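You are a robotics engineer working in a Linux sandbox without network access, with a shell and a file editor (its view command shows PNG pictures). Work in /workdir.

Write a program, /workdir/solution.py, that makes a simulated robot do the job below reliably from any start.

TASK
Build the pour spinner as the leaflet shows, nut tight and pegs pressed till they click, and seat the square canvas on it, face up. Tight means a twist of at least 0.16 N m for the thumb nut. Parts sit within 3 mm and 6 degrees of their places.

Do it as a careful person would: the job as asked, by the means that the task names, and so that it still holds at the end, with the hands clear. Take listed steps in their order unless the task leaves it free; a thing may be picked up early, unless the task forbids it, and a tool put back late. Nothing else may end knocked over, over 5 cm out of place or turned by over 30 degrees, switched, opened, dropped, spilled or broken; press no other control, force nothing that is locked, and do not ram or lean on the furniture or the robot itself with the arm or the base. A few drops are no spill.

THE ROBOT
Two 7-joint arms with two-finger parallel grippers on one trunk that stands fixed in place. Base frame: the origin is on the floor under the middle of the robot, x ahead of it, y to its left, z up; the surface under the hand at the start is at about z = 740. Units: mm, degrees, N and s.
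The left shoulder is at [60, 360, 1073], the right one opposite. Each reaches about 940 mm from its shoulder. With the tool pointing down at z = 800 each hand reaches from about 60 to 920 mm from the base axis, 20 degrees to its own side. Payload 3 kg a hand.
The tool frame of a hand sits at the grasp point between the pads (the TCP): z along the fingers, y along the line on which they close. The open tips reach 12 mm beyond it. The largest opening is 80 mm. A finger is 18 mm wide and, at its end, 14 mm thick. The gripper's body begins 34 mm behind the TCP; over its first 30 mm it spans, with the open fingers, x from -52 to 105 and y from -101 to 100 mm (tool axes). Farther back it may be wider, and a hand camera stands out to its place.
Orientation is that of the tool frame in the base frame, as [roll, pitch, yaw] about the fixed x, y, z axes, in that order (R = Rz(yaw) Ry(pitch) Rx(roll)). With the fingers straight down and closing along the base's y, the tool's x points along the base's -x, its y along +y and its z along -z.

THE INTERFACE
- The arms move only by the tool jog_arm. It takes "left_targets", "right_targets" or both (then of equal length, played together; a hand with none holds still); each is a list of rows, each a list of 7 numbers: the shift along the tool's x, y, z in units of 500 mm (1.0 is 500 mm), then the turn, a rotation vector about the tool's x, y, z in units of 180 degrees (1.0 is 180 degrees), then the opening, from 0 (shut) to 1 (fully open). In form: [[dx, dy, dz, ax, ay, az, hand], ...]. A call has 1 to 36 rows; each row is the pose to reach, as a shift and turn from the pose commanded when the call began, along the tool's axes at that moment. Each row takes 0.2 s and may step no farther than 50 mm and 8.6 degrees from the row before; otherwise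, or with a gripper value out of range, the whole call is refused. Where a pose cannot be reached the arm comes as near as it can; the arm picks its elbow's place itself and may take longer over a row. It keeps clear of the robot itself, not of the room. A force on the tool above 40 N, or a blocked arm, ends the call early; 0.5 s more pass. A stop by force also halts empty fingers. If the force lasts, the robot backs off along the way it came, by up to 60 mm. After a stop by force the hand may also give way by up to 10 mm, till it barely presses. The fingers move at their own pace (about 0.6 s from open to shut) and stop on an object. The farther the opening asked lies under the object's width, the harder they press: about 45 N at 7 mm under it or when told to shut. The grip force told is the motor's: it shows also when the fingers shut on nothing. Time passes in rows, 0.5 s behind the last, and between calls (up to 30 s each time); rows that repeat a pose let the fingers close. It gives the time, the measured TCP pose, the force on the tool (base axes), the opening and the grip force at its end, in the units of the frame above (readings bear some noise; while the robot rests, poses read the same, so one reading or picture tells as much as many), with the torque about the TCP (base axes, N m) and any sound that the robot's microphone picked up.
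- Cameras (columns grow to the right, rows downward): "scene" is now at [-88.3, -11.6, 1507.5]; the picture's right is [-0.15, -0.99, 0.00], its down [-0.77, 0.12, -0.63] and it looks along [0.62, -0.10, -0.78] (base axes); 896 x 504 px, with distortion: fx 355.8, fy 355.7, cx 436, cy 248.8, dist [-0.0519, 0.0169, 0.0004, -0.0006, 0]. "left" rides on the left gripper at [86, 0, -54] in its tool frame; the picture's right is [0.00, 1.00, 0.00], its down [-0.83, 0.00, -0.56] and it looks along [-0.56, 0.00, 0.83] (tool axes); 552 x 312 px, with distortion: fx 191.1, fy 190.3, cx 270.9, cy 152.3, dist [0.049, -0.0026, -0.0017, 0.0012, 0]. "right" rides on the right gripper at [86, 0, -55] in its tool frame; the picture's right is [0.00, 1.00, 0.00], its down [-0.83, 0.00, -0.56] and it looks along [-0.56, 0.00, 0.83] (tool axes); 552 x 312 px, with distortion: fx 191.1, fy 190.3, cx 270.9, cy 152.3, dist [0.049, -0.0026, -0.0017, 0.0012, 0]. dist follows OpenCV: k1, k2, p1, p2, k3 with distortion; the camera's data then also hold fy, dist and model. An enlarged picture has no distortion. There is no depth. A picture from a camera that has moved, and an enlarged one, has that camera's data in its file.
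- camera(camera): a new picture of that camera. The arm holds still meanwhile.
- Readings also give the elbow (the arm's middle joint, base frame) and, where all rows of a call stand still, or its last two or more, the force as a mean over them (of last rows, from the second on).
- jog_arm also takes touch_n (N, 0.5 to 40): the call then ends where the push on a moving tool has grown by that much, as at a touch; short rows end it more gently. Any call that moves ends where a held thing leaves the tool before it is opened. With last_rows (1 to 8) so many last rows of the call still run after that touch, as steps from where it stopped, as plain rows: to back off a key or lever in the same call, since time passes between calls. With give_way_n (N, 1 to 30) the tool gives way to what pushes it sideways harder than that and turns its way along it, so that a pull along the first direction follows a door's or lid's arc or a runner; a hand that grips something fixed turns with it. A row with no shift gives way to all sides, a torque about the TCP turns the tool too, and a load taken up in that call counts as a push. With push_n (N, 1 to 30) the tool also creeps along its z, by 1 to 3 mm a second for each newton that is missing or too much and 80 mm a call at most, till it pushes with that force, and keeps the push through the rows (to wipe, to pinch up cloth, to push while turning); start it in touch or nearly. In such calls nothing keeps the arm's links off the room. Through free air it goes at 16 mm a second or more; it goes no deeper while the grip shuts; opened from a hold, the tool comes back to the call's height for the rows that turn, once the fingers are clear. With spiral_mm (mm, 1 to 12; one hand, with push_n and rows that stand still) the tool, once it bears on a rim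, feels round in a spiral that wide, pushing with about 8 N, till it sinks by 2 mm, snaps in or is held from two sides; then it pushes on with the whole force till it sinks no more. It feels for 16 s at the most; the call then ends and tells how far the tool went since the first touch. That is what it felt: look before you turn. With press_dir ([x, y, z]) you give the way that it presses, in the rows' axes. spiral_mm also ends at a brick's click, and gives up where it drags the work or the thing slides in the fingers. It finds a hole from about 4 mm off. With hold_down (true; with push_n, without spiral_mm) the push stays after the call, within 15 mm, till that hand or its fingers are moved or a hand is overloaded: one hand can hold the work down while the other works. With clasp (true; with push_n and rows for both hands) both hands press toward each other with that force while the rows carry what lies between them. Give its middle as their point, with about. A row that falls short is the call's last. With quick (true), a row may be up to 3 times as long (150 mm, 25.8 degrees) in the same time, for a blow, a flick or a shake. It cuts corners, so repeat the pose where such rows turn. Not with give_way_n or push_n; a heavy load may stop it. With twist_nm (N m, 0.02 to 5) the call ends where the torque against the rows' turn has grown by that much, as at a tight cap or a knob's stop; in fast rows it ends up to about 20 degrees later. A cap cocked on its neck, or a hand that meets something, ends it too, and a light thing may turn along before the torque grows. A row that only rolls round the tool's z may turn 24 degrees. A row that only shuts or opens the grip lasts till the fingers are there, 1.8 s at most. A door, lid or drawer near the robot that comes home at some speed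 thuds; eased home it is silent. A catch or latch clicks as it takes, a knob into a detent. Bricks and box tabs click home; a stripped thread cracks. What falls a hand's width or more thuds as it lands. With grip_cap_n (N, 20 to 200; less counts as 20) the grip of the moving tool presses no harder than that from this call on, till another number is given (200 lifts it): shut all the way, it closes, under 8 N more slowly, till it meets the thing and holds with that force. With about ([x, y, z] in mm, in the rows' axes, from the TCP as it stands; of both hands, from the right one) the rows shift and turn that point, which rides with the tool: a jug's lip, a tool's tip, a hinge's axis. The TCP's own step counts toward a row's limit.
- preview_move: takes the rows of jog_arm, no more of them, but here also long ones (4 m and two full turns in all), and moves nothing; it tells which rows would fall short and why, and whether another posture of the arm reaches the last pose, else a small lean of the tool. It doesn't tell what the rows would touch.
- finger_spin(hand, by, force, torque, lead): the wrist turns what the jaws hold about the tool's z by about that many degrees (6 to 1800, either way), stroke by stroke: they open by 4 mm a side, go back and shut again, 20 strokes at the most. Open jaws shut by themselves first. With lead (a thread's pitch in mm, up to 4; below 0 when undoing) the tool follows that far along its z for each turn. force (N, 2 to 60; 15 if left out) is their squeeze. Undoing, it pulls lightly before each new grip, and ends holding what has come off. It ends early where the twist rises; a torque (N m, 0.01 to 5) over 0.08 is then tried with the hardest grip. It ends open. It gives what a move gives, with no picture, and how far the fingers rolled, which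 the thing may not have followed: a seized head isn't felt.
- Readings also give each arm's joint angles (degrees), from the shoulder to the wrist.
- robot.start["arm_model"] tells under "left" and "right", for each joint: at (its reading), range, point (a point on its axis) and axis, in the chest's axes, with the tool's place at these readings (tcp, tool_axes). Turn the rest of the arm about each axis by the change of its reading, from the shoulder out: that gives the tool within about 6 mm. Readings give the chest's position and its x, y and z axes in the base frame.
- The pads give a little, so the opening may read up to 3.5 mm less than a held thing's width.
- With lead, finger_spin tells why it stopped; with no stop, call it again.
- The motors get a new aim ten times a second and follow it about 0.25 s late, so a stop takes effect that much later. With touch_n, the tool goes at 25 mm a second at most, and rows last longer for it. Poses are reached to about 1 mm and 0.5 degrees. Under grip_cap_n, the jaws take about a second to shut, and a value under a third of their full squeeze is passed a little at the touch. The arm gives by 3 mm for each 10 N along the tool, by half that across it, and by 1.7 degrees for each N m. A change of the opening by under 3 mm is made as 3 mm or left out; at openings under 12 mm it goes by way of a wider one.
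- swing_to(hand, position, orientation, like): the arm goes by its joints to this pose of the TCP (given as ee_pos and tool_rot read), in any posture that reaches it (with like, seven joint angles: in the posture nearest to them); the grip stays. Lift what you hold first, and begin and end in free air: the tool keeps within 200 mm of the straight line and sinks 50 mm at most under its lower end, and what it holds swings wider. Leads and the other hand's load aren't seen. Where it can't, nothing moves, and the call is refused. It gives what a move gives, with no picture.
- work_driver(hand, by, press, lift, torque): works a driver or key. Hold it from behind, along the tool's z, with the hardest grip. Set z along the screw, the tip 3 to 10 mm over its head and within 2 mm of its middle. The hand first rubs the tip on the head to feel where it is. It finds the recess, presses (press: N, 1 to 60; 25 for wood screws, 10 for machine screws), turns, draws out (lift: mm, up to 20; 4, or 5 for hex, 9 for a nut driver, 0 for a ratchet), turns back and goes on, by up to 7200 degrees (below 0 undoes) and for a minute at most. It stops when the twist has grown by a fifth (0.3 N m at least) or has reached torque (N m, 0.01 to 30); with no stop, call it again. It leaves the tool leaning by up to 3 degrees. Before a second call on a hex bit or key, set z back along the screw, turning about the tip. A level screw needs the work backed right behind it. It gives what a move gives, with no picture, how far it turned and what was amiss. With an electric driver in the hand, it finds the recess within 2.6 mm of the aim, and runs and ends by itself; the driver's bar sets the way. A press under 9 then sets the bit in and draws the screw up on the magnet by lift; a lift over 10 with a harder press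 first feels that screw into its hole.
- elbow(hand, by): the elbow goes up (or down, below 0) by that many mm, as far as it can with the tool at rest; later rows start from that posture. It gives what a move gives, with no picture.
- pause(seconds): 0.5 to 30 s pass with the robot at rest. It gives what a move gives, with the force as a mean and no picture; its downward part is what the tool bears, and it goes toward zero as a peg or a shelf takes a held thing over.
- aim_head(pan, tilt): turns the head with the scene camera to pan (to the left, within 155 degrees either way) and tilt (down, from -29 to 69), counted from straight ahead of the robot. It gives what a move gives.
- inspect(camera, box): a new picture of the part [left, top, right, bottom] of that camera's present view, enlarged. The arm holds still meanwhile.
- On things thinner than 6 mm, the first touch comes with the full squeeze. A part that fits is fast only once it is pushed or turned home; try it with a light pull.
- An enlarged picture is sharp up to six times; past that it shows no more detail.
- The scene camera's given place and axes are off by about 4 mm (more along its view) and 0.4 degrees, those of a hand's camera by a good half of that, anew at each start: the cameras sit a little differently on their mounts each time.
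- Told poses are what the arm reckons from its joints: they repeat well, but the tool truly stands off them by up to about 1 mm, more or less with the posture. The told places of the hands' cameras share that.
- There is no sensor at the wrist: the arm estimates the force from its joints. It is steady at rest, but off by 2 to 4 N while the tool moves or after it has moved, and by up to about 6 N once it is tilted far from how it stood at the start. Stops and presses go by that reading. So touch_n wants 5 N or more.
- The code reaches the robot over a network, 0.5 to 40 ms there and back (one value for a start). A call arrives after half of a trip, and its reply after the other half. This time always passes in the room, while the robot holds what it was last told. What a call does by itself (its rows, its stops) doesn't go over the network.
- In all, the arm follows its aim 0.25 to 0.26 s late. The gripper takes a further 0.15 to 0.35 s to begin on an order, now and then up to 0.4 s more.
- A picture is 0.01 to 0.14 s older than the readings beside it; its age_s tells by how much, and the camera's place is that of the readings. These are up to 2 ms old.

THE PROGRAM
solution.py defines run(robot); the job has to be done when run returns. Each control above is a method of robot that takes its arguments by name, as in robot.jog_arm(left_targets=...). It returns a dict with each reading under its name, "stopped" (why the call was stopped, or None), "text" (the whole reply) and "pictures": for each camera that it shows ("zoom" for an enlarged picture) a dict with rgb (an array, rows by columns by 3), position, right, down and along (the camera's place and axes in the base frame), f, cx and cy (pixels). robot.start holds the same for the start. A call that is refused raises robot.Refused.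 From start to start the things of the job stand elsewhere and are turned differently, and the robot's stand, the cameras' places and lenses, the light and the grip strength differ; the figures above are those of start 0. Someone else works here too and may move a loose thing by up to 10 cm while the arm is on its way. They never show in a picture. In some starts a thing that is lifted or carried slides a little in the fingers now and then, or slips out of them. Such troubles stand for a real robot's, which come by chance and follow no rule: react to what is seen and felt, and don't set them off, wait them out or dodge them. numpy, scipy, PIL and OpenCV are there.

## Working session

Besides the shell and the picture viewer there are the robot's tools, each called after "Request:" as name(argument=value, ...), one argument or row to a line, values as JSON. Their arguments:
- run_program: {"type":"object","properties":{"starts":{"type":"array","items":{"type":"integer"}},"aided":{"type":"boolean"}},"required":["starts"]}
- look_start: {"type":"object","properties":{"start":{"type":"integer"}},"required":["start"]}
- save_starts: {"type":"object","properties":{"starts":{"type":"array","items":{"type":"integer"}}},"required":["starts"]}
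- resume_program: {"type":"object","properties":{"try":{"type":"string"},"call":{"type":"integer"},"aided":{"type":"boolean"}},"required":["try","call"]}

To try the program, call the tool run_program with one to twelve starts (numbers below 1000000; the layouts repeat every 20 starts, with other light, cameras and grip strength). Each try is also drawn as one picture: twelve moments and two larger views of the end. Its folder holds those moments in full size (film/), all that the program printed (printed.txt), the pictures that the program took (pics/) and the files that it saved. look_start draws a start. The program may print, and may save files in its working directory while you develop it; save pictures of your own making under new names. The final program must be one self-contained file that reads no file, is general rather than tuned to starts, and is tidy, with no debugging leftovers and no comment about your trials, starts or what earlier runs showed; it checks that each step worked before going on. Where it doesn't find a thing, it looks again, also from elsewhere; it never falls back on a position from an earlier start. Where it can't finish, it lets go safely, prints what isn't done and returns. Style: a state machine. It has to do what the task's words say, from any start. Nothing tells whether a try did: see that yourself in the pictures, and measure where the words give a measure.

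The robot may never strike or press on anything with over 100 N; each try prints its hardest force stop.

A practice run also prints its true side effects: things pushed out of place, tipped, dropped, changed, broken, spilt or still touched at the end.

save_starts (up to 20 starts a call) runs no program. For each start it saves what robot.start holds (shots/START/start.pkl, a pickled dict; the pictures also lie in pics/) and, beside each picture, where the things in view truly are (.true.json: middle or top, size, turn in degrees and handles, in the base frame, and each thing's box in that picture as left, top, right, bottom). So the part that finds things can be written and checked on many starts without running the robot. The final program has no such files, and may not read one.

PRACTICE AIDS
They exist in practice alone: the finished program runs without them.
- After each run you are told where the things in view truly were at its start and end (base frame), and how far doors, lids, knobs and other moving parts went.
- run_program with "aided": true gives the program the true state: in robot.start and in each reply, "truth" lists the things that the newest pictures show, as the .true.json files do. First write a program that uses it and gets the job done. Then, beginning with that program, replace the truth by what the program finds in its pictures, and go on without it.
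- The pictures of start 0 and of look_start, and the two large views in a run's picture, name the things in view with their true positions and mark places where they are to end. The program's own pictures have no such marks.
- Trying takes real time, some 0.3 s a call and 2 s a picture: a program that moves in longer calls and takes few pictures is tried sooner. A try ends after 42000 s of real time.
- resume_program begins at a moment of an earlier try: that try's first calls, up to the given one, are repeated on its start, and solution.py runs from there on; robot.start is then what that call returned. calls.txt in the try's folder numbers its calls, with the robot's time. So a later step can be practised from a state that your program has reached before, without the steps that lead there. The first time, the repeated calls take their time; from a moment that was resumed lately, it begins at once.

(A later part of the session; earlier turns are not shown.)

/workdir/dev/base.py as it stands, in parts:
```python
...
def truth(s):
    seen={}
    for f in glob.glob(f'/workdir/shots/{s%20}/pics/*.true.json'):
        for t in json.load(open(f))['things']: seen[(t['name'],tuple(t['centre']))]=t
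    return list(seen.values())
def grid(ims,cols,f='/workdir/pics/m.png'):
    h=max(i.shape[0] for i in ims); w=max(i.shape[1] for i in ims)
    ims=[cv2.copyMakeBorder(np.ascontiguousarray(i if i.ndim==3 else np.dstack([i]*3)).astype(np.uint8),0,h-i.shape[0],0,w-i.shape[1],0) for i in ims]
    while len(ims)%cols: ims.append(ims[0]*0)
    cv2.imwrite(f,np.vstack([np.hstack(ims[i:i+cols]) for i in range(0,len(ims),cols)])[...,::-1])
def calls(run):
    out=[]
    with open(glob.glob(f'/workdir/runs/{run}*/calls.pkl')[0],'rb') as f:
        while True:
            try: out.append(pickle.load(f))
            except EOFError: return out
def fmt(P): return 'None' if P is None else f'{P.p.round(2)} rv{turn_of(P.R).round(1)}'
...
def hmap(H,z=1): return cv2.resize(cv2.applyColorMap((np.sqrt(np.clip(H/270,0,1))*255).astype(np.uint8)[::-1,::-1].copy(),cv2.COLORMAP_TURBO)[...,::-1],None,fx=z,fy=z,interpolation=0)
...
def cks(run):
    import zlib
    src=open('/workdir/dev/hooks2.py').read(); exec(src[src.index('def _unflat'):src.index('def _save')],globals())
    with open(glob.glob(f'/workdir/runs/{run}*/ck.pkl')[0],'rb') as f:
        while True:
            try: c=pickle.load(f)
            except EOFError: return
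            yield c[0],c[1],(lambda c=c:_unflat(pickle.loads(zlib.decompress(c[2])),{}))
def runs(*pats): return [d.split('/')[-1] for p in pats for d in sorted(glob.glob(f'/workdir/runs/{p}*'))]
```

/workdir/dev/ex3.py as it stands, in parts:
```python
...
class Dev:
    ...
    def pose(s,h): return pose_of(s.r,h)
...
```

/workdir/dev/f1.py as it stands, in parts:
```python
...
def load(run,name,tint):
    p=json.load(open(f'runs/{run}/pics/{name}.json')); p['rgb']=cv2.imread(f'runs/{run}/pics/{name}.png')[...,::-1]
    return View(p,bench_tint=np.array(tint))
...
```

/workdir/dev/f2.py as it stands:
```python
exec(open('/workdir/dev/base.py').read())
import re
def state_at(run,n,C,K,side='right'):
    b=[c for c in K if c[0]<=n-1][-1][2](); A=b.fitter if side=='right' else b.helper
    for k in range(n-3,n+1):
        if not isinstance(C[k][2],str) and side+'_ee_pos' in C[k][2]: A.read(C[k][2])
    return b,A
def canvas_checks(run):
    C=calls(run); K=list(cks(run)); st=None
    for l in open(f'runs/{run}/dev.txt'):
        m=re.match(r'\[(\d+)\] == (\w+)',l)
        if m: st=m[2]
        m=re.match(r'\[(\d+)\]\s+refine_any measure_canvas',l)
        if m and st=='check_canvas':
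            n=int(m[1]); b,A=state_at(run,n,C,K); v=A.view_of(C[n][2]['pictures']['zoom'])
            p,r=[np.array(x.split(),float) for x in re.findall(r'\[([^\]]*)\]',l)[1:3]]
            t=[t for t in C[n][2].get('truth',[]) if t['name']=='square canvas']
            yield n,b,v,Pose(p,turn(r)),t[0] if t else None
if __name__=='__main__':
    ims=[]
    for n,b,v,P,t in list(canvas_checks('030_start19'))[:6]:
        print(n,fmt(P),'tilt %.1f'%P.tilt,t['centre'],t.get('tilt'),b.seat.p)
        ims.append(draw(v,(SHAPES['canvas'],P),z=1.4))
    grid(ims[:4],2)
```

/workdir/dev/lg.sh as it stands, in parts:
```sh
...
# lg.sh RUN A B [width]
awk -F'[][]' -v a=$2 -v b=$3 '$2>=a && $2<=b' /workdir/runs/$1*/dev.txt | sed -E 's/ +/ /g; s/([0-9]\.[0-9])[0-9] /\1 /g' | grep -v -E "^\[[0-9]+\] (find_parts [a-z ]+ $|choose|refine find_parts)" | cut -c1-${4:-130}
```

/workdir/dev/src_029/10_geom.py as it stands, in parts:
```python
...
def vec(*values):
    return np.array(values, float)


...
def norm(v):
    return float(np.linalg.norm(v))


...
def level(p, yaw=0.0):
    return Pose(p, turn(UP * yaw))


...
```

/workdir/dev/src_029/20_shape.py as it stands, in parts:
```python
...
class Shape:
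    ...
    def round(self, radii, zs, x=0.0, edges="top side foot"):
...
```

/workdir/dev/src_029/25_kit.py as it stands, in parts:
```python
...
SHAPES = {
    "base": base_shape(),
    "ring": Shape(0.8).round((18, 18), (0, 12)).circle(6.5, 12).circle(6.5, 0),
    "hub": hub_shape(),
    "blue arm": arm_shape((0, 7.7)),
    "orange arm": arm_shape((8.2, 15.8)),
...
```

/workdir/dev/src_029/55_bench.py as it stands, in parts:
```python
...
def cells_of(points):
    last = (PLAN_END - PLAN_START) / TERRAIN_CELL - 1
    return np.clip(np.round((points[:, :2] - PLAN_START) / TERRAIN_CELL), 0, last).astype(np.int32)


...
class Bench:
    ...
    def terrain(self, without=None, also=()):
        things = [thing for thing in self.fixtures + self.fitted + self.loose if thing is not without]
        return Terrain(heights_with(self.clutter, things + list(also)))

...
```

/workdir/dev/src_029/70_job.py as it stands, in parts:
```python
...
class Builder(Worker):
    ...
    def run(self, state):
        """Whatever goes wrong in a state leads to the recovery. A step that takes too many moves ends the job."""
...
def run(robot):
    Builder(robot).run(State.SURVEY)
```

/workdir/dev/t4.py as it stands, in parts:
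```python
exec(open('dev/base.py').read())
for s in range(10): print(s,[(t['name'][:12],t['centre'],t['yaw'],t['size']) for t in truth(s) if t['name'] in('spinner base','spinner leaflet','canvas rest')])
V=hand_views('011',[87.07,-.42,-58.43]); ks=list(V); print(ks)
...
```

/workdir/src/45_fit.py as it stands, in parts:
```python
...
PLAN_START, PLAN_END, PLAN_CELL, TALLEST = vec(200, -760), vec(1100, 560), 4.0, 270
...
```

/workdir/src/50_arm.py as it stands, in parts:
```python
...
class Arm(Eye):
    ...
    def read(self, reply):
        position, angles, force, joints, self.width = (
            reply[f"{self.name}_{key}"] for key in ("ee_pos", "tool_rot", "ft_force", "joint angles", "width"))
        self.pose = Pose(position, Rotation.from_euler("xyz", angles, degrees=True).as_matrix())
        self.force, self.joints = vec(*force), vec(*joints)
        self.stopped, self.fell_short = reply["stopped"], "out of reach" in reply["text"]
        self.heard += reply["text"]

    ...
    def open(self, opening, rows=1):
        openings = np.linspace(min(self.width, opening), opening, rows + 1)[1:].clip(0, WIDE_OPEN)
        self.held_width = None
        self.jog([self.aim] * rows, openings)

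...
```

View /workdir/pics/m.png

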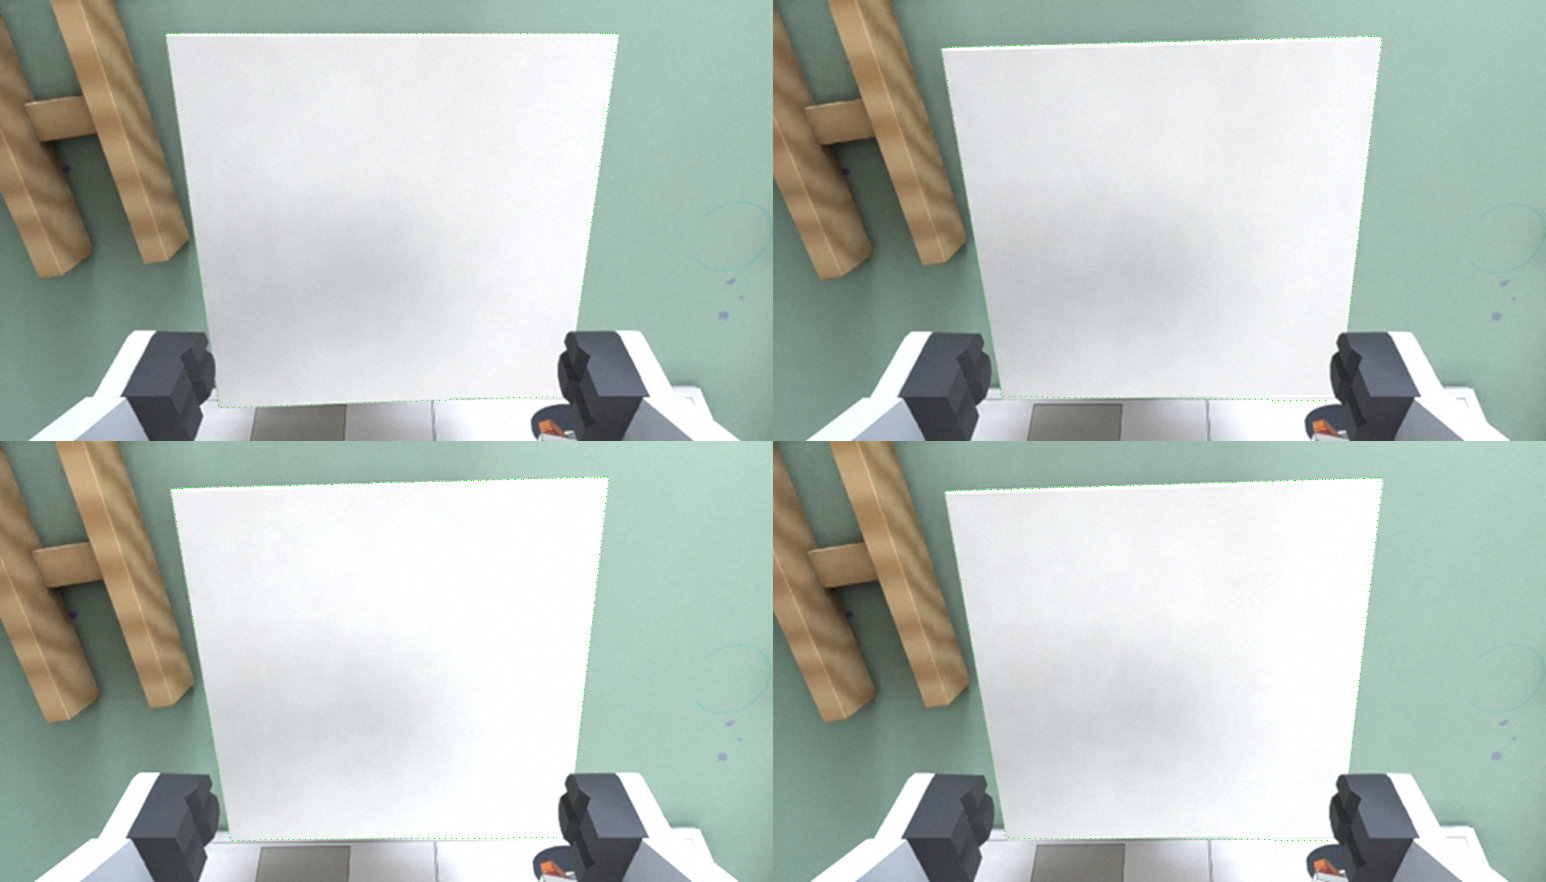

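```bash
cd /workdir; cat src/50_arm.py
```

```text
# ------------------------------------------------------------------ the robot

WIDE_OPEN = 80.0


class Trouble(Exception):
    """A step did not work out."""


class Eye:
    """A camera. It learns the bench's colour from its first wide picture."""

    def __init__(self, robot, name):
        self.robot, self.name = robot, name
        self.lens = robot.start["pictures"][name]
        self.bench_tint = None

    def look_wide(self):
        self.lens = self.robot.camera(camera=self.name)["pictures"][self.name]
        view = self.view_of(self.lens)
        if self.bench_tint is None:
            tints, shown = view.plan(view.tint, plan_grid(BENCH_GUESS)[25:125, 70:270])
            self.bench_tint = view.bench_tint = np.median(tints[shown], axis=0)
        return view

    def look_at(self, points, margin):
        box = View(self.lens, self.camera).box(points, margin)
        return self.view_of(self.robot.inspect(camera=self.name, box=box)["pictures"]["zoom"])


class Head(Eye):
    def __init__(self, robot):
        super().__init__(robot, "scene")
        self.correction = Pose()

    @property
    def camera(self):
        return self.correction @ camera_pose(self.lens)

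    def view_of(self, picture):
        return View(picture, self.correction @ camera_pose(picture), self.bench_tint)

    def agree(self, seen, known):
        """Corrects the camera's place by a thing whose pose a hand has measured."""
        self.correction = known @ seen.inv() @ self.correction


class Arm(Eye):
    """One arm with its gripper and camera. Its aim is the pose last commanded, its pose the one measured."""

    def __init__(self, robot, name):
        super().__init__(robot, name)
        chest = Pose(robot.start["chest position"], turn(turn_of(np.transpose(robot.start["chest axes"]))))
        self.chain = Chain(robot.start["arm_model"][name], chest)
        self.held_width, self.heard = None, ""
        self.read(robot.start)
        self.aim, self.opening = self.pose, WIDE_OPEN
        self.mount = self.pose.inv() @ camera_pose(self.lens)
        self.calibrated = False
        self.parking = Pose(self.chain.shoulder * (1, 1.4, 1) + (330, 0, 0), fingers_down(0))

    def read(self, reply):
        position, angles, force, joints, self.width = (
            reply[f"{self.name}_{key}"] for key in ("ee_pos", "tool_rot", "ft_force", "joint angles", "width"))
        self.pose = Pose(position, Rotation.from_euler("xyz", angles, degrees=True).as_matrix())
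        self.force, self.joints = vec(*force), vec(*joints)
        self.stopped, self.fell_short = reply["stopped"], "out of reach" in reply["text"]
        self.heard += reply["text"]

    def command(self, control, **arguments):
        """Runs one of the robot's own routines on this arm."""
        reply = getattr(self.robot, control)(hand=self.name, **arguments)
        self.read(reply)
        self.aim = self.pose
        return reply

    def jog(self, poses, openings=None, **options):
        openings = [self.opening] * len(poses) if openings is None else openings
        steps = [self.aim.inv() @ pose for pose in poses]
        rows = [[float(value) for value in (*step.p / 500, *turn_of(step.R) / 180, opening / WIDE_OPEN)]
                for step, opening in zip(steps, openings)]
        self.read(self.robot.jog_arm(**{f"{self.name}_targets": rows}, **options))
        self.aim = self.pose if self.stopped or self.fell_short else poses[-1]
        self.opening = openings[-1]
        if self.held_width and (self.width < self.held_width - 8 or "left the tool" in (self.stopped or "")):
            self.held_width = None
            raise Trouble("the part slipped out of the fingers")

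    def follow(self, path, step, swing=8.0, **options):
        """Goes straight through poses, step mm or swing degrees a row, till the end or a stop."""
        poses = [self.aim]
        for pose in path:
            last = poses[-1]
            distance, angle = last.gap(pose)
            count = max(1, math.ceil(max(distance / step, angle / swing)))
            poses += [last.toward(pose, k / count) for k in range(1, count + 1)]
        batch = []
        for pose, following in zip(poses[1:], poses[2:] + [None]):
            batch.append(pose)
            if following is None or len(batch) == 36 or self.aim.gap(following)[1] > 120:
                self.jog(batch, **options)
                batch = []
                if self.stopped:
                    break

    def move(self, *path, step=40.0):
        self.follow(path, step)
        if self.stopped or self.pose.gap(path[-1])[0] > 10:
            raise Trouble(f"the {self.name} arm did not get through: {self.stopped or 'out of reach'}")

    def feel(self, *path, step=3.0, force=6):
        """Moves gently till it touches something. Tells how far from the end that was."""
        self.follow(path, step, swing=2.0, touch_n=force)
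        return self.pose.gap(path[-1])[0]

    def home_in(self, pose, point, tolerance):
        """Comes straight down onto a pose. The joints stick, so a miss at a point of the tool takes a new approach."""
        aim = pose
        self.move(aim.raised(6), step=10)
        for _ in range(4):
            self.jog([aim.raised(rise) for rise in (6, 6, 5, 4, 3, 2, 1, 0, 0)])
            miss = (pose(point) - self.pose(point)) * (1, 1, 0)
            if norm(miss) < tolerance:
                break
            aim = aim.shifted(0.8 * miss)

    def rub(self, radius):
        """Bears lightly on a rim and circles outward, so that the held part catches in its hole."""
        start = self.aim.raised(-1.5)
        spiral = [start.shifted(radius * share * heading(1200 * share)) for share in np.linspace(0, 1, 36)]
        self.jog(spiral, touch_n=22)
        self.jog([Pose(self.pose.p, start.R)])

    def spin(self, degrees, **options):
        """Turns a nut stroke by stroke, and comes back with open fingers.

        Tells how far the fingers rolled, and whether the twist stopped them.
        """
        start, wrist, self.held_width = self.pose, self.joints[6], None
        reply = self.command("finger_spin", by=degrees, lead=math.copysign(THREAD_PITCH, degrees), **options)
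        self.opening = round(self.width)
        if self.stopped and "twist" not in self.stopped:
            raise Trouble(f"the nut cannot be turned: {self.stopped}")
        axis = self.chain.forward(self.joints)[2][6]
        self.move(*(self.aim.turned(turn(axis * angle)) for angle in np.linspace(0, wrist - self.joints[6], 5)))
        self.move(start.at_height(min(self.aim.p[2], start.p[2])))
        return reply["fingers rolled"], bool(reply["stopped"])

    def grip(self, narrowest, widest):
        self.jog([self.aim], [0])
        if not narrowest < self.width < widest:
            raise Trouble("the fingers did not close on the part")
        self.held_width = self.width

    def open(self, opening, rows=1):
        openings = np.linspace(min(self.width, opening), opening, rows + 1)[1:].clip(0, WIDE_OPEN)
        self.held_width = None
        self.jog([self.aim] * rows, openings)

    def settle(self):
        """Comes to rest in free air, where the measured pose tells what is commanded."""
        self.read(self.robot.pause(seconds=0.5))
        distance, angle = self.aim.gap(self.pose)
        self.aim = self.aim.toward(self.pose, 1.0 if distance > 1.5 or angle > 0.6 else 0.6)

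    def straighten(self):
        """High over the bench: returns to the arm's natural posture if it has drifted from it."""
        natural = self.chain.follow(self.chain.zero, self.aim)
        if natural and np.abs(natural[-1] - self.joints).max() > 25:
            self.command("swing_to", position=self.aim.p.tolist(), like=natural[-1].tolist(),
                         orientation=Rotation.from_matrix(self.aim.R).as_euler("xyz", degrees=True).tolist())

    @property
    def camera(self):
        return self.pose @ self.mount

    def view_of(self, picture):
        self.pose = Pose(self.pose.p, camera_pose(picture).R @ self.mount.R.T)
        fingers = Shape()
        for box in finger_boxes(self.width):
            fingers.block(*box, edges="")
        return View(picture, self.camera, self.bench_tint, Shape().add(fingers, self.pose))

    def calibrate(self):
        """Corrects the camera's place on the hand by where it sees the finger pads."""
        pads = pads_shape(self.width)
        view = View(self.look_at(self.pose(pads.points), 10).picture, self.mount)
        fit = refine_any(pads, map(Pose, product((0, -5, 5), repeat=3)), [view], UNTURNED, enough=0.9)
        if fit.score > 0.8:
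            self.mount, self.calibrated = fit.pose.inv() @ self.mount, True
```

```bash
cd /workdir && cat > dev/f3.py <<'EOF'
__name__='x'
exec(open('/workdir/dev/f2.py').read())
from multiprocessing import Pool
def true_base(run,C):
    for _,_,r in C[:40]:
        for t in ([] if isinstance(r,str) else r.get('truth',[])):
            if t['name']=='spinner base': return vec(*t['centre'][:2],740)
def one(run):
    try: C=calls(run); K=list(cks(run))
    except Exception: return ''
    b0=K[1][2](); T=true_base(run,C)
    if T is None or b0.bench is None: return ''
    s=f"{run[:3]}/{run.split('start')[1]:3} base0 {(b0.bench.base.pose.p-T).round(1)} mount {b0.fitter.mount.p.round(1)}"
    for n,b,v,P,t in list(canvas_checks(run))[:2]:
        s+=f" | seat {(b.seat.p-T)[:2].round(1)} c-seat {(P.p-b.seat.p).round(1)} tilt {P.tilt:.1f} true {t and (t['centre'][2],t.get('tilt'))}"
    return re.sub(' +',' ',s)
import __main__; __main__.one=one; one.__module__='__main__'
if len(sys.argv)>1:
  with Pool(2) as p: print('\n'.join(x for x in p.map(one,runs(*sys.argv[1:])) if x))
EOF
python3 dev/f3.py 025 027 028 030
```

```text
025/100 base0 [0. 0.3 0.6] mount [ 84.9 -2.1 -56.5] | seat [0. 0.3] c-seat [-0.8 2. 4.8] tilt 4.3 true (841.0, 4) | seat [0. 0.3] c-seat [-1.1 -0.8 0.4] tilt 0.7 true (837.0, 0)
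025/101 base0 [0. 0. 0.3] mount [ 87.9 -0.7 -57.7] | seat [0. 0.] c-seat [-0.9 0.5 0.5] tilt 0.3 true (837.0, 0)
025/102 base0 [ 1. -0.8 1.6] mount [ 85.5 -0.5 -55.4]
025/103 base0 [0. 0.2 0.6] mount [ 85.2 2.6 -55. ] | seat [0. 0.2] c-seat [-0.1 0. 0.1] tilt 0.6 true (837.0, 0)
025/82 base0 [-0.3 -0.1 0.5] mount [ 83.4 1.5 -55.2] | seat [-0.3 -0.1] c-seat [0.4 0.4 0.4] tilt 0.4 true (837.0, 0)
025/83 base0 [-0.5 0.3 0.4] mount [ 87.7 -0.5 -58.9] | seat [-0.5 0.3] c-seat [ 0.2 -0.1 -0. ] tilt 0.4 true (837.0, 0)
025/84 base0 [0.7 0.3 0.9] mount [ 85.5 0.7 -52.4] | seat [0.7 0.3] c-seat [0.1 3.1 4.8] tilt 3.3 true (841.0, 3)
025/85 base0 [-0.3 -0.5 0.9] mount [ 84.3 -1.6 -52.1] | seat [-0.3 -0.5] c-seat [-0.4 -1.3 0.3] tilt 0.1 true (837.0, 0)
025/86 base0 [ 0.2 -0.1 1.1] mount [ 88.1 0.6 -58.4] | seat [-0.7 1.8] c-seat [-0.1 -1.7 -0. ] tilt 0.7 true (837.0, 0)
025/87 base0 [ 0. -0.7 0.1] mount [ 89. -1.1 -55.6] | seat [ 0. -0.7] c-seat [0.1 0.1 1.1] tilt 0.5 true (837.0, 0)
025/88 base0 [ 0.4 -0.2 1. ] mount [ 85.2 1.7 -55.1] | seat [ 0.4 -0.2] c-seat [-0.5 -0. -0. ] tilt 0.3 true (837.0, 0)
025/89 base0 [0.8 0.1 0.1] mount [ 82.9 -0.3 -51.1] | seat [0.8 0.1] c-seat [-0.2 -0.4 1.4] tilt 0.3 true (837.0, 0)
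027/125 base0 [0. 0.1 0.6] mount [ 82.8 -1. -51.8] | seat [0. 0.1] c-seat [-0.3 0.1 0.7] tilt 0.4 true (837.0, 0)
027/126 base0 [-0. -0.7 0.4] mount [ 88.2 3.7 -58.7] | seat [-0. -0.7] c-seat [-0.4 -1.5 0.4] tilt 0.3 true (837.0, 0)
027/127 base0 [0.2 0. 0.5] mount [ 87.9 2.4 -57.8] | seat [0.2 0. ] c-seat [-0.8 1. 0.3] tilt 0.5 true (837.0, 0)
027/128 base0 [-0.1 -0.4 0.7] mount [ 84.9 -1.5 -52.7] | seat [-0.1 -0.4] c-seat [ 0.1 -0.3 -0. ] tilt 0.5 true (837.0, 0)
027/129 base0 [0.5 0.7 0.8] mount [ 87.5 0.3 -57.4] | seat [0.5 0.7] c-seat [-0.7 1.2 0.2] tilt 0.4 true (837.0, 0)
027/140 base0 [-0.2 -0. 1.4] mount [ 91. 1.3 -57.1] | seat [1.6 0.8] c-seat [-0.5 -1.4 -0.4] tilt 0.4 true (837.0, 0)
027/141 base0 [-0. -0.3 0.6] mount [ 78.3 -1.5 -48.7] | seat [-0. -0.3] c-seat [0.3 0.7 0.7] tilt 0.5 true (837.0, 0)
027/142 base0 [ 0.2 -0.3 0.3] mount [ 87.5 0.1 -53.5]
027/143 base0 [-0.2 -0.2 0.3] mount [ 85.9 1.5 -58.5] | seat [-0.2 -0.2] c-seat [ 0.3 -0.5 0.6] tilt 0.3 true (837.0, 0)
027/144 base0 [-1.1 -0.9 0.3] mount [ 87.7 0.5 -60.5]
027/145 base0 [ 0.1 -0.5 0.9] mount [ 82.1 -1.5 -52.9] | seat [ 0.1 -0.5] c-seat [-0.5 0.9 -0.4] tilt 0.3 true (837.0, 0)
027/146 base0 [ 0.1 -0.4 0.6] mount [ 89.3 1.6 -57. ] | seat [ 0.1 -0.4] c-seat [-0.6 -0.4 0.7] tilt 0.5 true (837.0, 0)
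028/147 base0 [0. 0.2 0.6] mount [ 88.7 -1.7 -58.1] | seat [0. 0.2] c-seat [-0.1 0.1 0.6] tilt 0.4 true (837.0, 0)
028/148 base0 [ 0.3 -0.1 1.1] mount [ 87.2 -0.6 -59.8] | seat [ 0.3 -0.1] c-seat [0.1 1.2 0.2] tilt 0.5 true (837.0, 0)
028/149 base0 [ 0.1 -0.2 1.3] mount [ 86.1 0.8 -50.6] | seat [-0.1 -0.3] c-seat [-0.5 -0.2 0.3] tilt 0.6 true (837.0, 0)
028/160 base0 [-0.3 1. 0.3] mount [ 86.9 0.9 -54.7] | seat [-0.3 1. ] c-seat [-1.6 0.3 1. ] tilt 0.3 true (837.0, 0)
028/161 base0 [0.4 0.1 0.9] mount [ 83.9 0.9 -53.1] | seat [0.4 0.1] c-seat [-0.5 0.4 0.2] tilt 0.5 true (837.0, 0)
028/162 base0 [-0.2 0.1 0.9] mount [ 84.2 0. -53.5] | seat [-0.2 0.1] c-seat [-0.6 -1.1 -0. ] tilt 0.2 true (837.0, 0)
028/163 base0 [ 0.5 -0.4 1.4] mount [ 84.6 -3.3 -53. ] | seat [ 0.5 -0.4] c-seat [-0.4 0.1 -0.7] tilt 0.5 true (837.0, 0)
028/164 base0 [ 0.3 -0.3 1. ] mount [ 85.8 -1.8 -53.6] | seat [ 0.3 -0.3] c-seat [-0.1 -0. 0. ] tilt 0.4 true (837.0, 0)
028/165 base0 [ 0.7 -0.8 1. ] mount [ 83.4 1. -52.8] | seat [-0.2 0.1] c-seat [ 0.7 -0.6 0.2] tilt 0.7 true (837.0, 0)
028/166 base0 [-0.1 -0.2 0.7] mount [ 86.4 -1.2 -53. ] | seat [-0.1 -0.2] c-seat [-0.3 -0.9 0.4] tilt 0.1 true (837.0, 0)
028/167 base0 [-0.1 -0.3 0.1] mount [ 88. -0.7 -58.9] | seat [-0.1 -0.3] c-seat [-0.4 -0. 0.7] tilt 0.4 true (837.0, 0)
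028/168 base0 [ 0.1 -1.2 0.4] mount [ 84.4 -3. -57.1] | seat [ 0.1 -1.2] c-seat [-0.6 -0.2 1.2] tilt 0.3 true (837.0, 0)
030/10 base0 [-0.2 -0.1 1.8] mount [ 87.2 -0.1 -55.9] | seat [-0.2 -0.1] c-seat [-1.5 0.6 0. ] tilt 0.8 true (837.0, 0)
030/11 base0 [ 0.1 -0.1 1.4] mount [ 81.5 -1.3 -53.8]
030/17 base0 [-0.1 -0.2 0.3] mount [ 89.6 0.2 -59.9]
030/18 base0 [ 0.1 -0.4 0.3] mount [ 88.9 -0.5 -57.6] | seat [ 0.1 -0.4] c-seat [-0.2 0.1 0.3] tilt 0.3 true (837.0, 0)
030/19 base0 [ 1.1 -0.8 1. ] mount [ 90. 1.5 -57.9] | seat [ 3.3 -0.8] c-seat [-4.2 2.1 4.7] tilt 2.9 true (841.0, 3) | seat [ 3.3 -0.8] c-seat [-2.7 -0.2 1. ] tilt 2.6 true (837.0, 0)
030/30 base0 [ 0.2 -0.2 0.2] mount [ 86.9 -1.2 -53.8] | seat [ 0.2 -0.2] c-seat [-0.9 0.3 0.7] tilt 0.3 true (837.0, 0)
030/31 base0 [-0.6 1.3 0.4] mount [ 85.2 0.1 -56.2] | seat [-1.2 3.3] c-seat [-1.1 -1.5 0.3] tilt 0.2 true (837.0, 0)
030/32 base0 [-0.3 0.1 0.6] mount [ 89.3 -0.9 -59.7] | seat [-0.3 0.1] c-seat [-0.3 0.5 0.5] tilt 0.3 true (837.0, 0)
030/33 base0 [-0.2 0.1 1.1] mount [ 81.2 -1.5 -50.9] | seat [-0.2 0.1] c-seat [-0.8 1.2 -0. ] tilt 0.3 true (837.0, 0)
030/34 base0 [ 0.4 -0.6 0.4] mount [ 83.7 2.4 -53.7] | seat [ 0.4 -0.6] c-seat [-0.1 -0.5 0.5] tilt 0.4 true (837.0, 0)
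030/35 base0 [ 0.4 -0.3 0.6] mount [ 85.5 -0. -54.4] | seat [ 0.4 -0.3] c-seat [0. 0.4 0.5] tilt 0.5 true (837.0, 0)
030/36 base0 [-0.1 -0.3 0.7] mount [ 84.2 -0.6 -55.2] | seat [-0.1 -0.3] c-seat [-0.8 -0.5 0. ] tilt 0.4 true (837.0, 0)
```

```bash
cd /workdir; cat > dev/f4.py <<'EOF'
__name__='x'
exec(open('/workdir/dev/f2.py').read())
for run in sys.argv[1:]:
    last=None
    for n,name,get in cks(run):
        if name not in('insert','offer','search','next_step','seat_canvas','examine','recover') or n>600: continue
        b=get()
        if b.bench and (last is None or norm(last-b.bench.base.pose.p)>.05):
            last=b.bench.base.pose.p; print(run,n,name,last)
EOF
python3 dev/f4.py 030_start19 030_start31; for s in 19 31; do grep -E "measure_cross|measure_base|measure_spinner" runs/030_start$s/dev.txt | sed -E 's/ +/ /g; s/refine(_any)? measure_//' | awk -F'[][]' '$2<520' | awk '{k=$1} k==p || $2!="cross" {print} {p=k}' | cut -c1-80; done
```

```text
030_start19 30 next_step [661.11 -90.84 740.98]
030_start19 362 insert [663.3  -90.81 740.98]
030_start31 30 next_step [609.36 -38.75 740.38]
030_start31 487 insert [608.76 -36.73 740.38]
[22] base base s=0.83 at [661.9 -90.9 740.2] d=[-0.46 0.49 0.23] r=[ 0. -0. -0.]
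[26] base base s=0.73 at [661.5 -90.8 740.5] d=[-0.32 0.04 0.31] r=[ 0. -0. -0.]
[27] base base s=0.79 at [661.1 -90.8 741. ] d=[-0.42 -0.03 0.45] r=[-0. -0. -0.
[93] cross s=0.86 [661. -89.08 740.96] rv[ 0.1 -0. -0.2]
[117] cross s=0.78 [661.53 -91.46 740.98] rv[ 0. -0. 0.1]
[174] spinner base s=0.52 [661.97 -91.16 740.91] rv[ 0. -0. -0.]
[175] cross s=0.79 [661.27 -90.72 740.96] rv[-0.1 -0. 0. ]
[201] cross s=0.78 [660.59 -90.42 740.97] rv[-0.1 0. 0. ]
[251] spinner base s=0.49 [662.19 -91.22 740.96] rv[-0. -0. 0.]
[252] cross s=0.72 [661.29 -91.59 740.98] rv[ 0.1 -0.2 0.3]
[290] cross s=0.71 [660.02 -91.97 740.97] rv[-0.1 -0.1 -0.5]
[359] cross s=0.66 [663.72 -90.78 741. ] rv[ 0. -0.4 0.5]
[376] cross s=0.58 [663.31 -90.63 741. ] rv[-0. -0. 1.3]
[393] cross s=0.67 [663.91 -89.74 741.02] rv[ 0.2 -0.2 -5.7]
[443] spinner base s=0.49 [663.05 -90.85 741.05] rv[ 0. -0. 0.]
[444] cross s=0.63 [663.54 -90.66 741. ] rv[ 0. -0. -0.3]
[484] cross s=0.71 [661.84 -90.8 740.95] rv[ 0.1 -0.2 -0.3]
[510] spinner base s=0.50 [661.73 -90.94 740.89] rv[ 0. -0. -0.]
[511] cross s=0.64 [662.39 -90.77 740.97] rv[ 0. -0.1 -0.5]
[22] base base s=0.89 at [609.3 -38.8 740.2] d=[0.49 1.12 0.21] r=[ 0. 0. -0.]
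[26] base base s=0.87 at [609.4 -38.8 740.3] d=[ 0.06 -0. 0.09] r=[0. 0. 0.]
[27] base base s=0.86 at [609.4 -38.7 740.4] d=[-0.01 0.01 0.08] r=[0. 0. 0.]
[237] cross s=0.87 [608.4 -38.86 740.38] rv[0. 0. 0.1]
[273] cross s=0.90 [609.04 -38.41 740.35] rv[ 0. 0. -0.]
[317] cross s=0.85 [608.91 -39.34 740.36] rv[-0.1 0.1 -0.2]
[363] cross s=0.83 [609.02 -39.4 740.37] rv[-0. -0. -0.]
[410] cross s=0.88 [609.81 -39.2 740.38] rv[0.2 0. 0.3]
[465] cross s=0.83 [608.78 -37.95 740.39] rv[0.1 0.2 0.5]
[484] cross s=0.81 [608.57 -36.63 740.39] rv[0.1 0.2 0.9]
[509] spinner base s=0.53 [608.88 -38.88 740.29] rv[0. 0. 0.]
[510] cross s=0.76 [609.04 -37.5 740.37] rv[-0. -0. -0.3]
```

```bash
cd /workdir && cat > dev/f5.py <<'EOF'
__name__='x'
exec(open('/workdir/dev/f2.py').read())
for run,ns in (('030_start19',(290,359,376,393,444,484,511)),('030_start31',(410,465,484,510))):
    C=calls(run)
    for n in ns: print(run,n,C[n][2]['right_ee_pos'],C[n][2]['right_joint angles'],[(t['name'][:9],t['centre'][:2]) for t in C[n][2]['truth'] if t['name'] in('spinner base','thumb nut')])
EOF
python3 dev/f5.py; cat src/30_kin.py
```

```text
# ------------------------------------------------------------------ kinematics

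STRETCHED_ELBOW, TURNED_WRIST = 32.0, 115.0


class Chain:
    """The joints of one arm, from the robot's arm model."""

    def __init__(self, model, chest):
        self.zero = vec(*model["at"])
        self.low, self.high = np.array(model["range"], float).T
        self.points = chest(model["point"])
        self.axes = unit(model["axis"]) @ chest.R.T
        self.tool = chest @ Pose(model["tcp"], turn(turn_of(np.array(model["tool_axes"]).T)))
        self.shoulder = self.points[0]

    def forward(self, q):
        """The tool's pose, and a point and the axis of each joint."""
        R, p = np.eye(3), np.zeros(3)
        points, axes = np.empty((7, 3)), np.empty((7, 3))
        for k, (point, axis) in enumerate(zip(self.points, self.axes)):
            points[k], axes[k] = R @ point + p, R @ axis
            R = R @ turn(axis * (q[k] - self.zero[k]))
            p = points[k] - R @ point
        return Pose(p, R) @ self.tool, points, axes

    def slack(self, q):
        """Degrees left to the nearest joint end, to a stretched elbow or to a wrist that turns over."""
        return float(min((q - self.low).min(), (self.high - q).min(), q[3] - STRETCHED_ELBOW, TURNED_WRIST - abs(q[4])))

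    def easy_yaw(self, point):
        """The yaw of the hand, over a point, that leaves its last joint in the middle of its range."""
        return bearing(point - self.shoulder) + np.sign(self.axes[6, 2]) * (self.low[6] + self.high[6]) / 2

    def attitude(self, pose):
        """The hand's yaw, counted as its last joint can take it, and its lean as a rotation vector."""
        lean, easy = turn_onto(-UP, pose.R[:, 2]), self.easy_yaw(pose.p)
        return easy + wrap(hand_yaw(pose) - easy), turn_of(lean)

    def sweep(self, start, goal, step=30.0, swing=7.5):
        """Poses along a straight move that turns the way in which the wrist can."""
        (yaw, lean), (last_yaw, last_lean) = self.attitude(start), self.attitude(goal)
        count = max(1, norm(goal.p - start.p) / step, math.hypot(last_yaw - yaw, norm(last_lean - lean)) / swing)
        return [Pose(start.p + (goal.p - start.p) * share,
                     turn(lean + (last_lean - lean) * share) @ fingers_down(yaw + (last_yaw - yaw) * share))
                for share in np.linspace(0, 1, math.ceil(count) + 1)]

    def solve(self, pose, q, rounds=30):
        """The posture near q that reaches the pose, or None."""
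        q = np.array(q, float)
        for _ in range(rounds):
            tool, points, axes = self.forward(q)
            spin = cv2.Rodrigues(pose.R @ tool.R.T)[0].ravel()
            error = np.concatenate([(pose.p - tool.p) / 300, spin])
            if norm(error) < 1e-3:
                return q
            J = np.vstack([np.cross(axes, tool.p - points).T / 300, axes.T])
            step = np.degrees(J.T @ np.linalg.solve(J @ J.T + 1e-3 * np.eye(6), error))
            q = np.clip(q + step * min(1, 20 / np.abs(step).max()), self.low, self.high)
        return None

    def follow(self, q, *goals):
        """The postures along moves from goal to goal, or None where one falls short."""
        postures = [q]
        for start, goal in zip((self.forward(q)[0],) + goals, goals):
            for pose in self.sweep(start, goal, 80, 18)[1:]:
                postures.append(self.solve(pose, postures[-1], 12))
                if postures[-1] is None:
                    return None
        return postures[1:]
Traceback (most recent call last):
  File "/workdir/dev/f5.py", line 5, in <module>
    for n in ns: print(run,n,C[n][2]['right_ee_pos'],C[n][2]['right_joint angles'],[(t['name'][:9],t['centre'][:2]) for t in C[n][2]['truth'] if t['name'] in('spinner base','thumb nut')])
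                             ~~~~~~~^^^^^^^^^^^^^^^^
KeyError: 'right_ee_pos'
```

```bash
cd /workdir && sed -i "s/C\[n\]\[2\]\['right_ee_pos'\],C\[n\]\[2\]\['right_joint angles'\]/C[n-1][2].get('right_ee_pos'),C[n-1][2].get('right_joint angles')/" dev/f5.py && python3 dev/f5.py
```

```text
030_start19 290 [599.3, -28.3, 854.5] [8.1, 34.1, 25.1, 107.9, -21.0, 42.5, -89.8] [('thumb nut', [660.0, -90.0]), ('spinner b', [660.0, -90.0])]
030_start19 359 [596.8, -151.7, 854.0] [43.3, 25.3, -21.8, 121.5, 15.7, 35.7, -33.4] [('thumb nut', [660.0, -90.0]), ('spinner b', [660.0, -90.0])]
030_start19 376 [599.9, -152.0, 853.9] [43.4, 25.8, -22.2, 120.7, 16.0, 36.6, -33.7] [('thumb nut', [660.0, -90.0]), ('spinner b', [660.0, -90.0])]
030_start19 393 [601.7, -154.6, 854.3] [41.9, 25.6, -21.0, 120.9, 15.4, 35.8, -35.1] [('thumb nut', [660.0, -90.0]), ('spinner b', [660.0, -90.0])]
030_start19 444 None None [('thumb nut', [660.0, -90.0]), ('spinner b', [660.0, -90.0])]
030_start19 484 [725.5, -153.9, 855.6] [-7.6, 45.6, 30.3, 90.4, -27.5, 51.7, -102.3] [('thumb nut', [660.0, -90.0]), ('spinner b', [660.0, -90.0])]
030_start19 511 None None [('thumb nut', [660.0, -90.0]), ('spinner b', [660.0, -90.0])]
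030_start31 410 [547.0, -99.9, 854.4] [43.8, 21.2, -15.2, 126.8, 10.2, 33.1, -23.3] [('thumb nut', [610.0, -40.0]), ('spinner b', [610.0, -40.0])]
030_start31 465 [671.4, -102.2, 853.9] [22.0, 35.5, 1.0, 101.0, -1.1, 43.3, -110.5] [('thumb nut', [610.0, -40.0]), ('spinner b', [610.0, -40.0])]
030_start31 484 [671.5, -102.5, 853.9] [20.9, 35.5, 2.1, 100.9, -2.1, 43.5, -110.7] [('thumb nut', [610.0, -40.0]), ('spinner b', [610.0, -40.0])]
030_start31 510 None None [('thumb nut', [610.0, -40.0]), ('spinner b', [610.0, -40.0])]
```

Request:
save_starts(
  starts=[10,11,12,13,14,15,16,17,18,19],
)

```text
shots/10: start.pkl, pics/000_scene.true.json, pics/000_right.true.json, pics/000_left.true.json
shots/11: start.pkl, pics/000_scene.true.json, pics/000_right.true.json, pics/000_left.true.json
shots/12: start.pkl, pics/000_scene.true.json, pics/000_right.true.json, pics/000_left.true.json
shots/13: start.pkl, pics/000_scene.true.json, pics/000_right.true.json, pics/000_left.true.json
shots/14: start.pkl, pics/000_scene.true.json, pics/000_right.true.json, pics/000_left.true.json
shots/15: start.pkl, pics/000_scene.true.json, pics/000_right.true.json, pics/000_left.true.json
shots/16: start.pkl, pics/000_scene.true.json, pics/000_right.true.json, pics/000_left.true.json
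shots/17: start.pkl, pics/000_scene.true.json, pics/000_right.true.json, pics/000_left.true.json
shots/18: start.pkl, pics/000_scene.true.json, pics/000_right.true.json, pics/000_left.true.json
shots/19: start.pkl, pics/000_scene.true.json, pics/000_right.true.json, pics/000_left.true.json
```

```bash
cd /workdir; cat dev/ed.py; cat > dev/g1.py <<'EOF'
exec(open('/workdir/dev/base.py').read())
NAMES={'thrust ring':'ring','slotted hub':'hub','blue spinner arm':'blue arm','orange spinner arm':'orange arm','thumb nut':'nut','canvas peg':'peg','square canvas':'canvas'}
def surveyed(run): return next(g for n,s,g in cks(run) if s=='next_step')()
if __name__=='__main__':
    ims=[]
    for run in ('030_start11','030_start17'):
        b=surveyed(run); B=b.bench; ims.append(hmap(B.terrain().widened[0]-B.z,1.5)); print(B.base.pose.p,fmt(B.leaflet.pose),PLAN_START,PLAN_END)
    im=hmap(B.clutter-B.z,1.5).copy()
    for s in range(20):
        T=truth(s); base=vec(*next(t for t in T if t['name']=='spinner base')['centre'])
        for t in T:
            k=NAMES.get(t['name'])
            if k:
                P=level(vec(*t['centre'])-base+B.base.pose.p,t['turn']); c=cells_of(P(SHAPES[k].corners)); H,W=B.clutter.shape
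                uv=(np.column_stack([W-1-c[:,1],H-1-c[:,0]])*1.5).astype(np.int32)
                cv2.polylines(im,[cv2.convexHull(uv)],True,dict(ring=(255,255,255),hub=(0,255,0),nut=(255,255,0),peg=(255,60,60),canvas=(110,110,110)).get(k,(0,200,255)),1)
    grid([i[:,150:750] for i in ims+[im]],3)
EOF
python3 -c "
import json;print(json.load(open('/workdir/shots/3/pics/000_scene.true.json'))['things'][0])"
```

```text
def sub(f,a,b):
    f='/workdir/src/'+f if '/' not in f else f
    s=open(f).read(); assert s.count(a)==1,(f,a,s.count(a)); open(f,'w').write(s.replace(a,b))
def between(f,a,b,new):
    f='/workdir/src/'+f if '/' not in f else f
    s=open(f).read(); i=s.index(a); j=s.index(b,i+1) if b else len(s); open(f,'w').write(s[:i]+new+s[j:])
{'name': 'thrust ring', 'centre': [725.0, -84.0, 746.0], 'size': [36.0, 34.0, 12.0], 'yaw': -39.0, 'tilt': 0, 'foot_top_z': [740.0, 752.0], 'box': [349, 188, 363, 201]}
```

```bash
cd /workdir && sed -i "s/t\['turn'\]/t['yaw']/" dev/g1.py && python3 dev/g1.py && python3 - <<'EOF'
exec(open('/workdir/dev/base.py').read())
for t in truth(11):
    if any(k in t['name'] for k in('whisk','leaf','beaker','cap')): print(t['name'],t['centre'],t['size'],t['yaw'],t['foot_top_z'])
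print([tuple(next(t for t in truth(s) if t['name']=='spinner base')['centre'][:2]) for s in range(20)])
EOF
```

```text
[610.13 -40.14 741.4 ] [770.65 -40.12 741.38] rv[ 0.  -0.   0.2] [ 200. -760.] [1100.  560.]
[609.86 -40.15 740.25] [784.11 -32.09 740.32] rv[-0.   0.   1.3] [ 200. -760.] [1100.  560.]Traceback (most recent call last):
  File "/workdir/dev/g1.py", line 10, in <module>
    T=truth(s); base=vec(*next(t for t in T if t['name']=='spinner base')['centre'])
                          ~~~~^^^^^^^^^^^^^^^^^^^^^^^^^^^^^^^^^^^^^^^^^^^
StopIteration
```

View /workdir/pics/m.png

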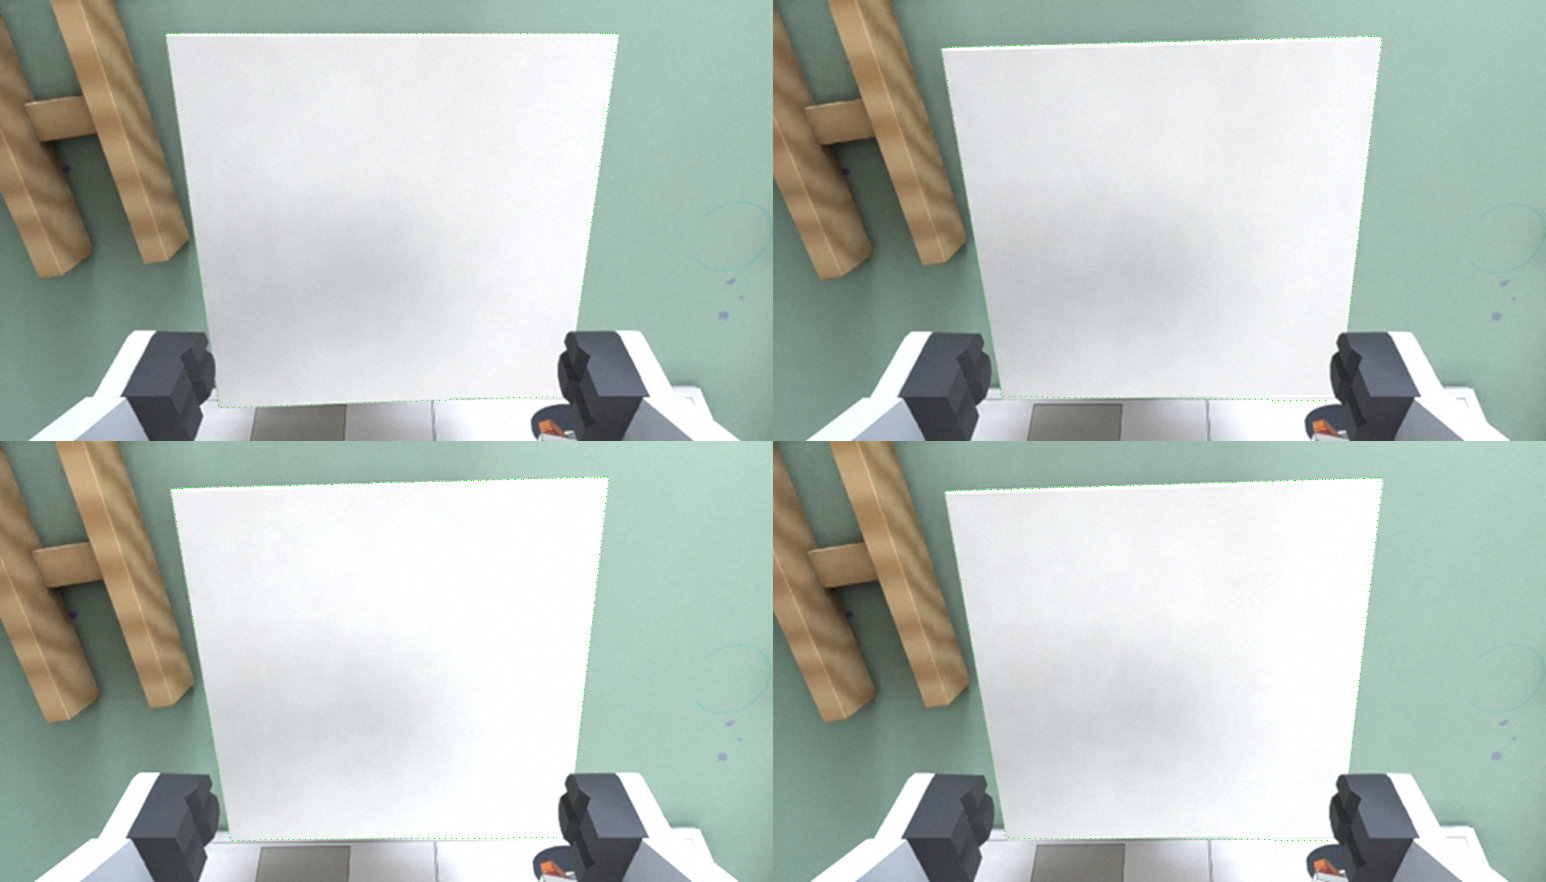

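```bash
cd /workdir && sed -i "s/t\['name'\]=='spinner base')\['centre'\])/t['name']=='long whisk')['centre'])-(25,323,0)/" dev/g1.py && python3 dev/g1.py && python3 - <<'EOF'
exec(open('/workdir/dev/base.py').read())
for t in truth(11):
    if any(k in t['name'] for k in('whisk','leaf','beaker','cap')): print(t['name'],t['centre'],t['size'],t['yaw'],t['foot_top_z'])
print([tuple(vec(*next(t for t in truth(s) if t['name']=='long whisk')['centre'][:2]).astype(int).tolist()) for s in range(20)])
EOF
```

```text
[610.13 -40.14 741.4 ] [770.65 -40.12 741.38] rv[ 0.  -0.   0.2] [ 200. -760.] [1100.  560.]
[609.86 -40.15 740.25] [784.11 -32.09 740.32] rv[-0.   0.   1.3] [ 200. -760.] [1100.  560.]
long whisk [635.0, 283.0, 841.0] [23.0, 23.0, 142.0] -90.0 [770.0, 912.0]
battery cap [510.0, 285.0, 752.0] [42.0, 26.0, 24.0] -90.0 [740.0, 764.0]
green mixing beaker [510.0, 370.0, 779.0] [59.0, 58.0, 78.0] -90.0 [740.0, 818.0]
whisk holder [635.0, 330.0, 814.0] [140.0, 60.0, 148.0] -90.0 [740.0, 888.0]
[(635, 233), (635, 183), (635, 283), (635, 183), (685, 233), (735, 183), (635, 283), (635, 183), (635, 283), (635, 283), (635, 283), (635, 283), (685, 183), (635, 283), (685, 233), (635, 283), (635, 283), (635, 283), (635, 283), (685, 233)]
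```

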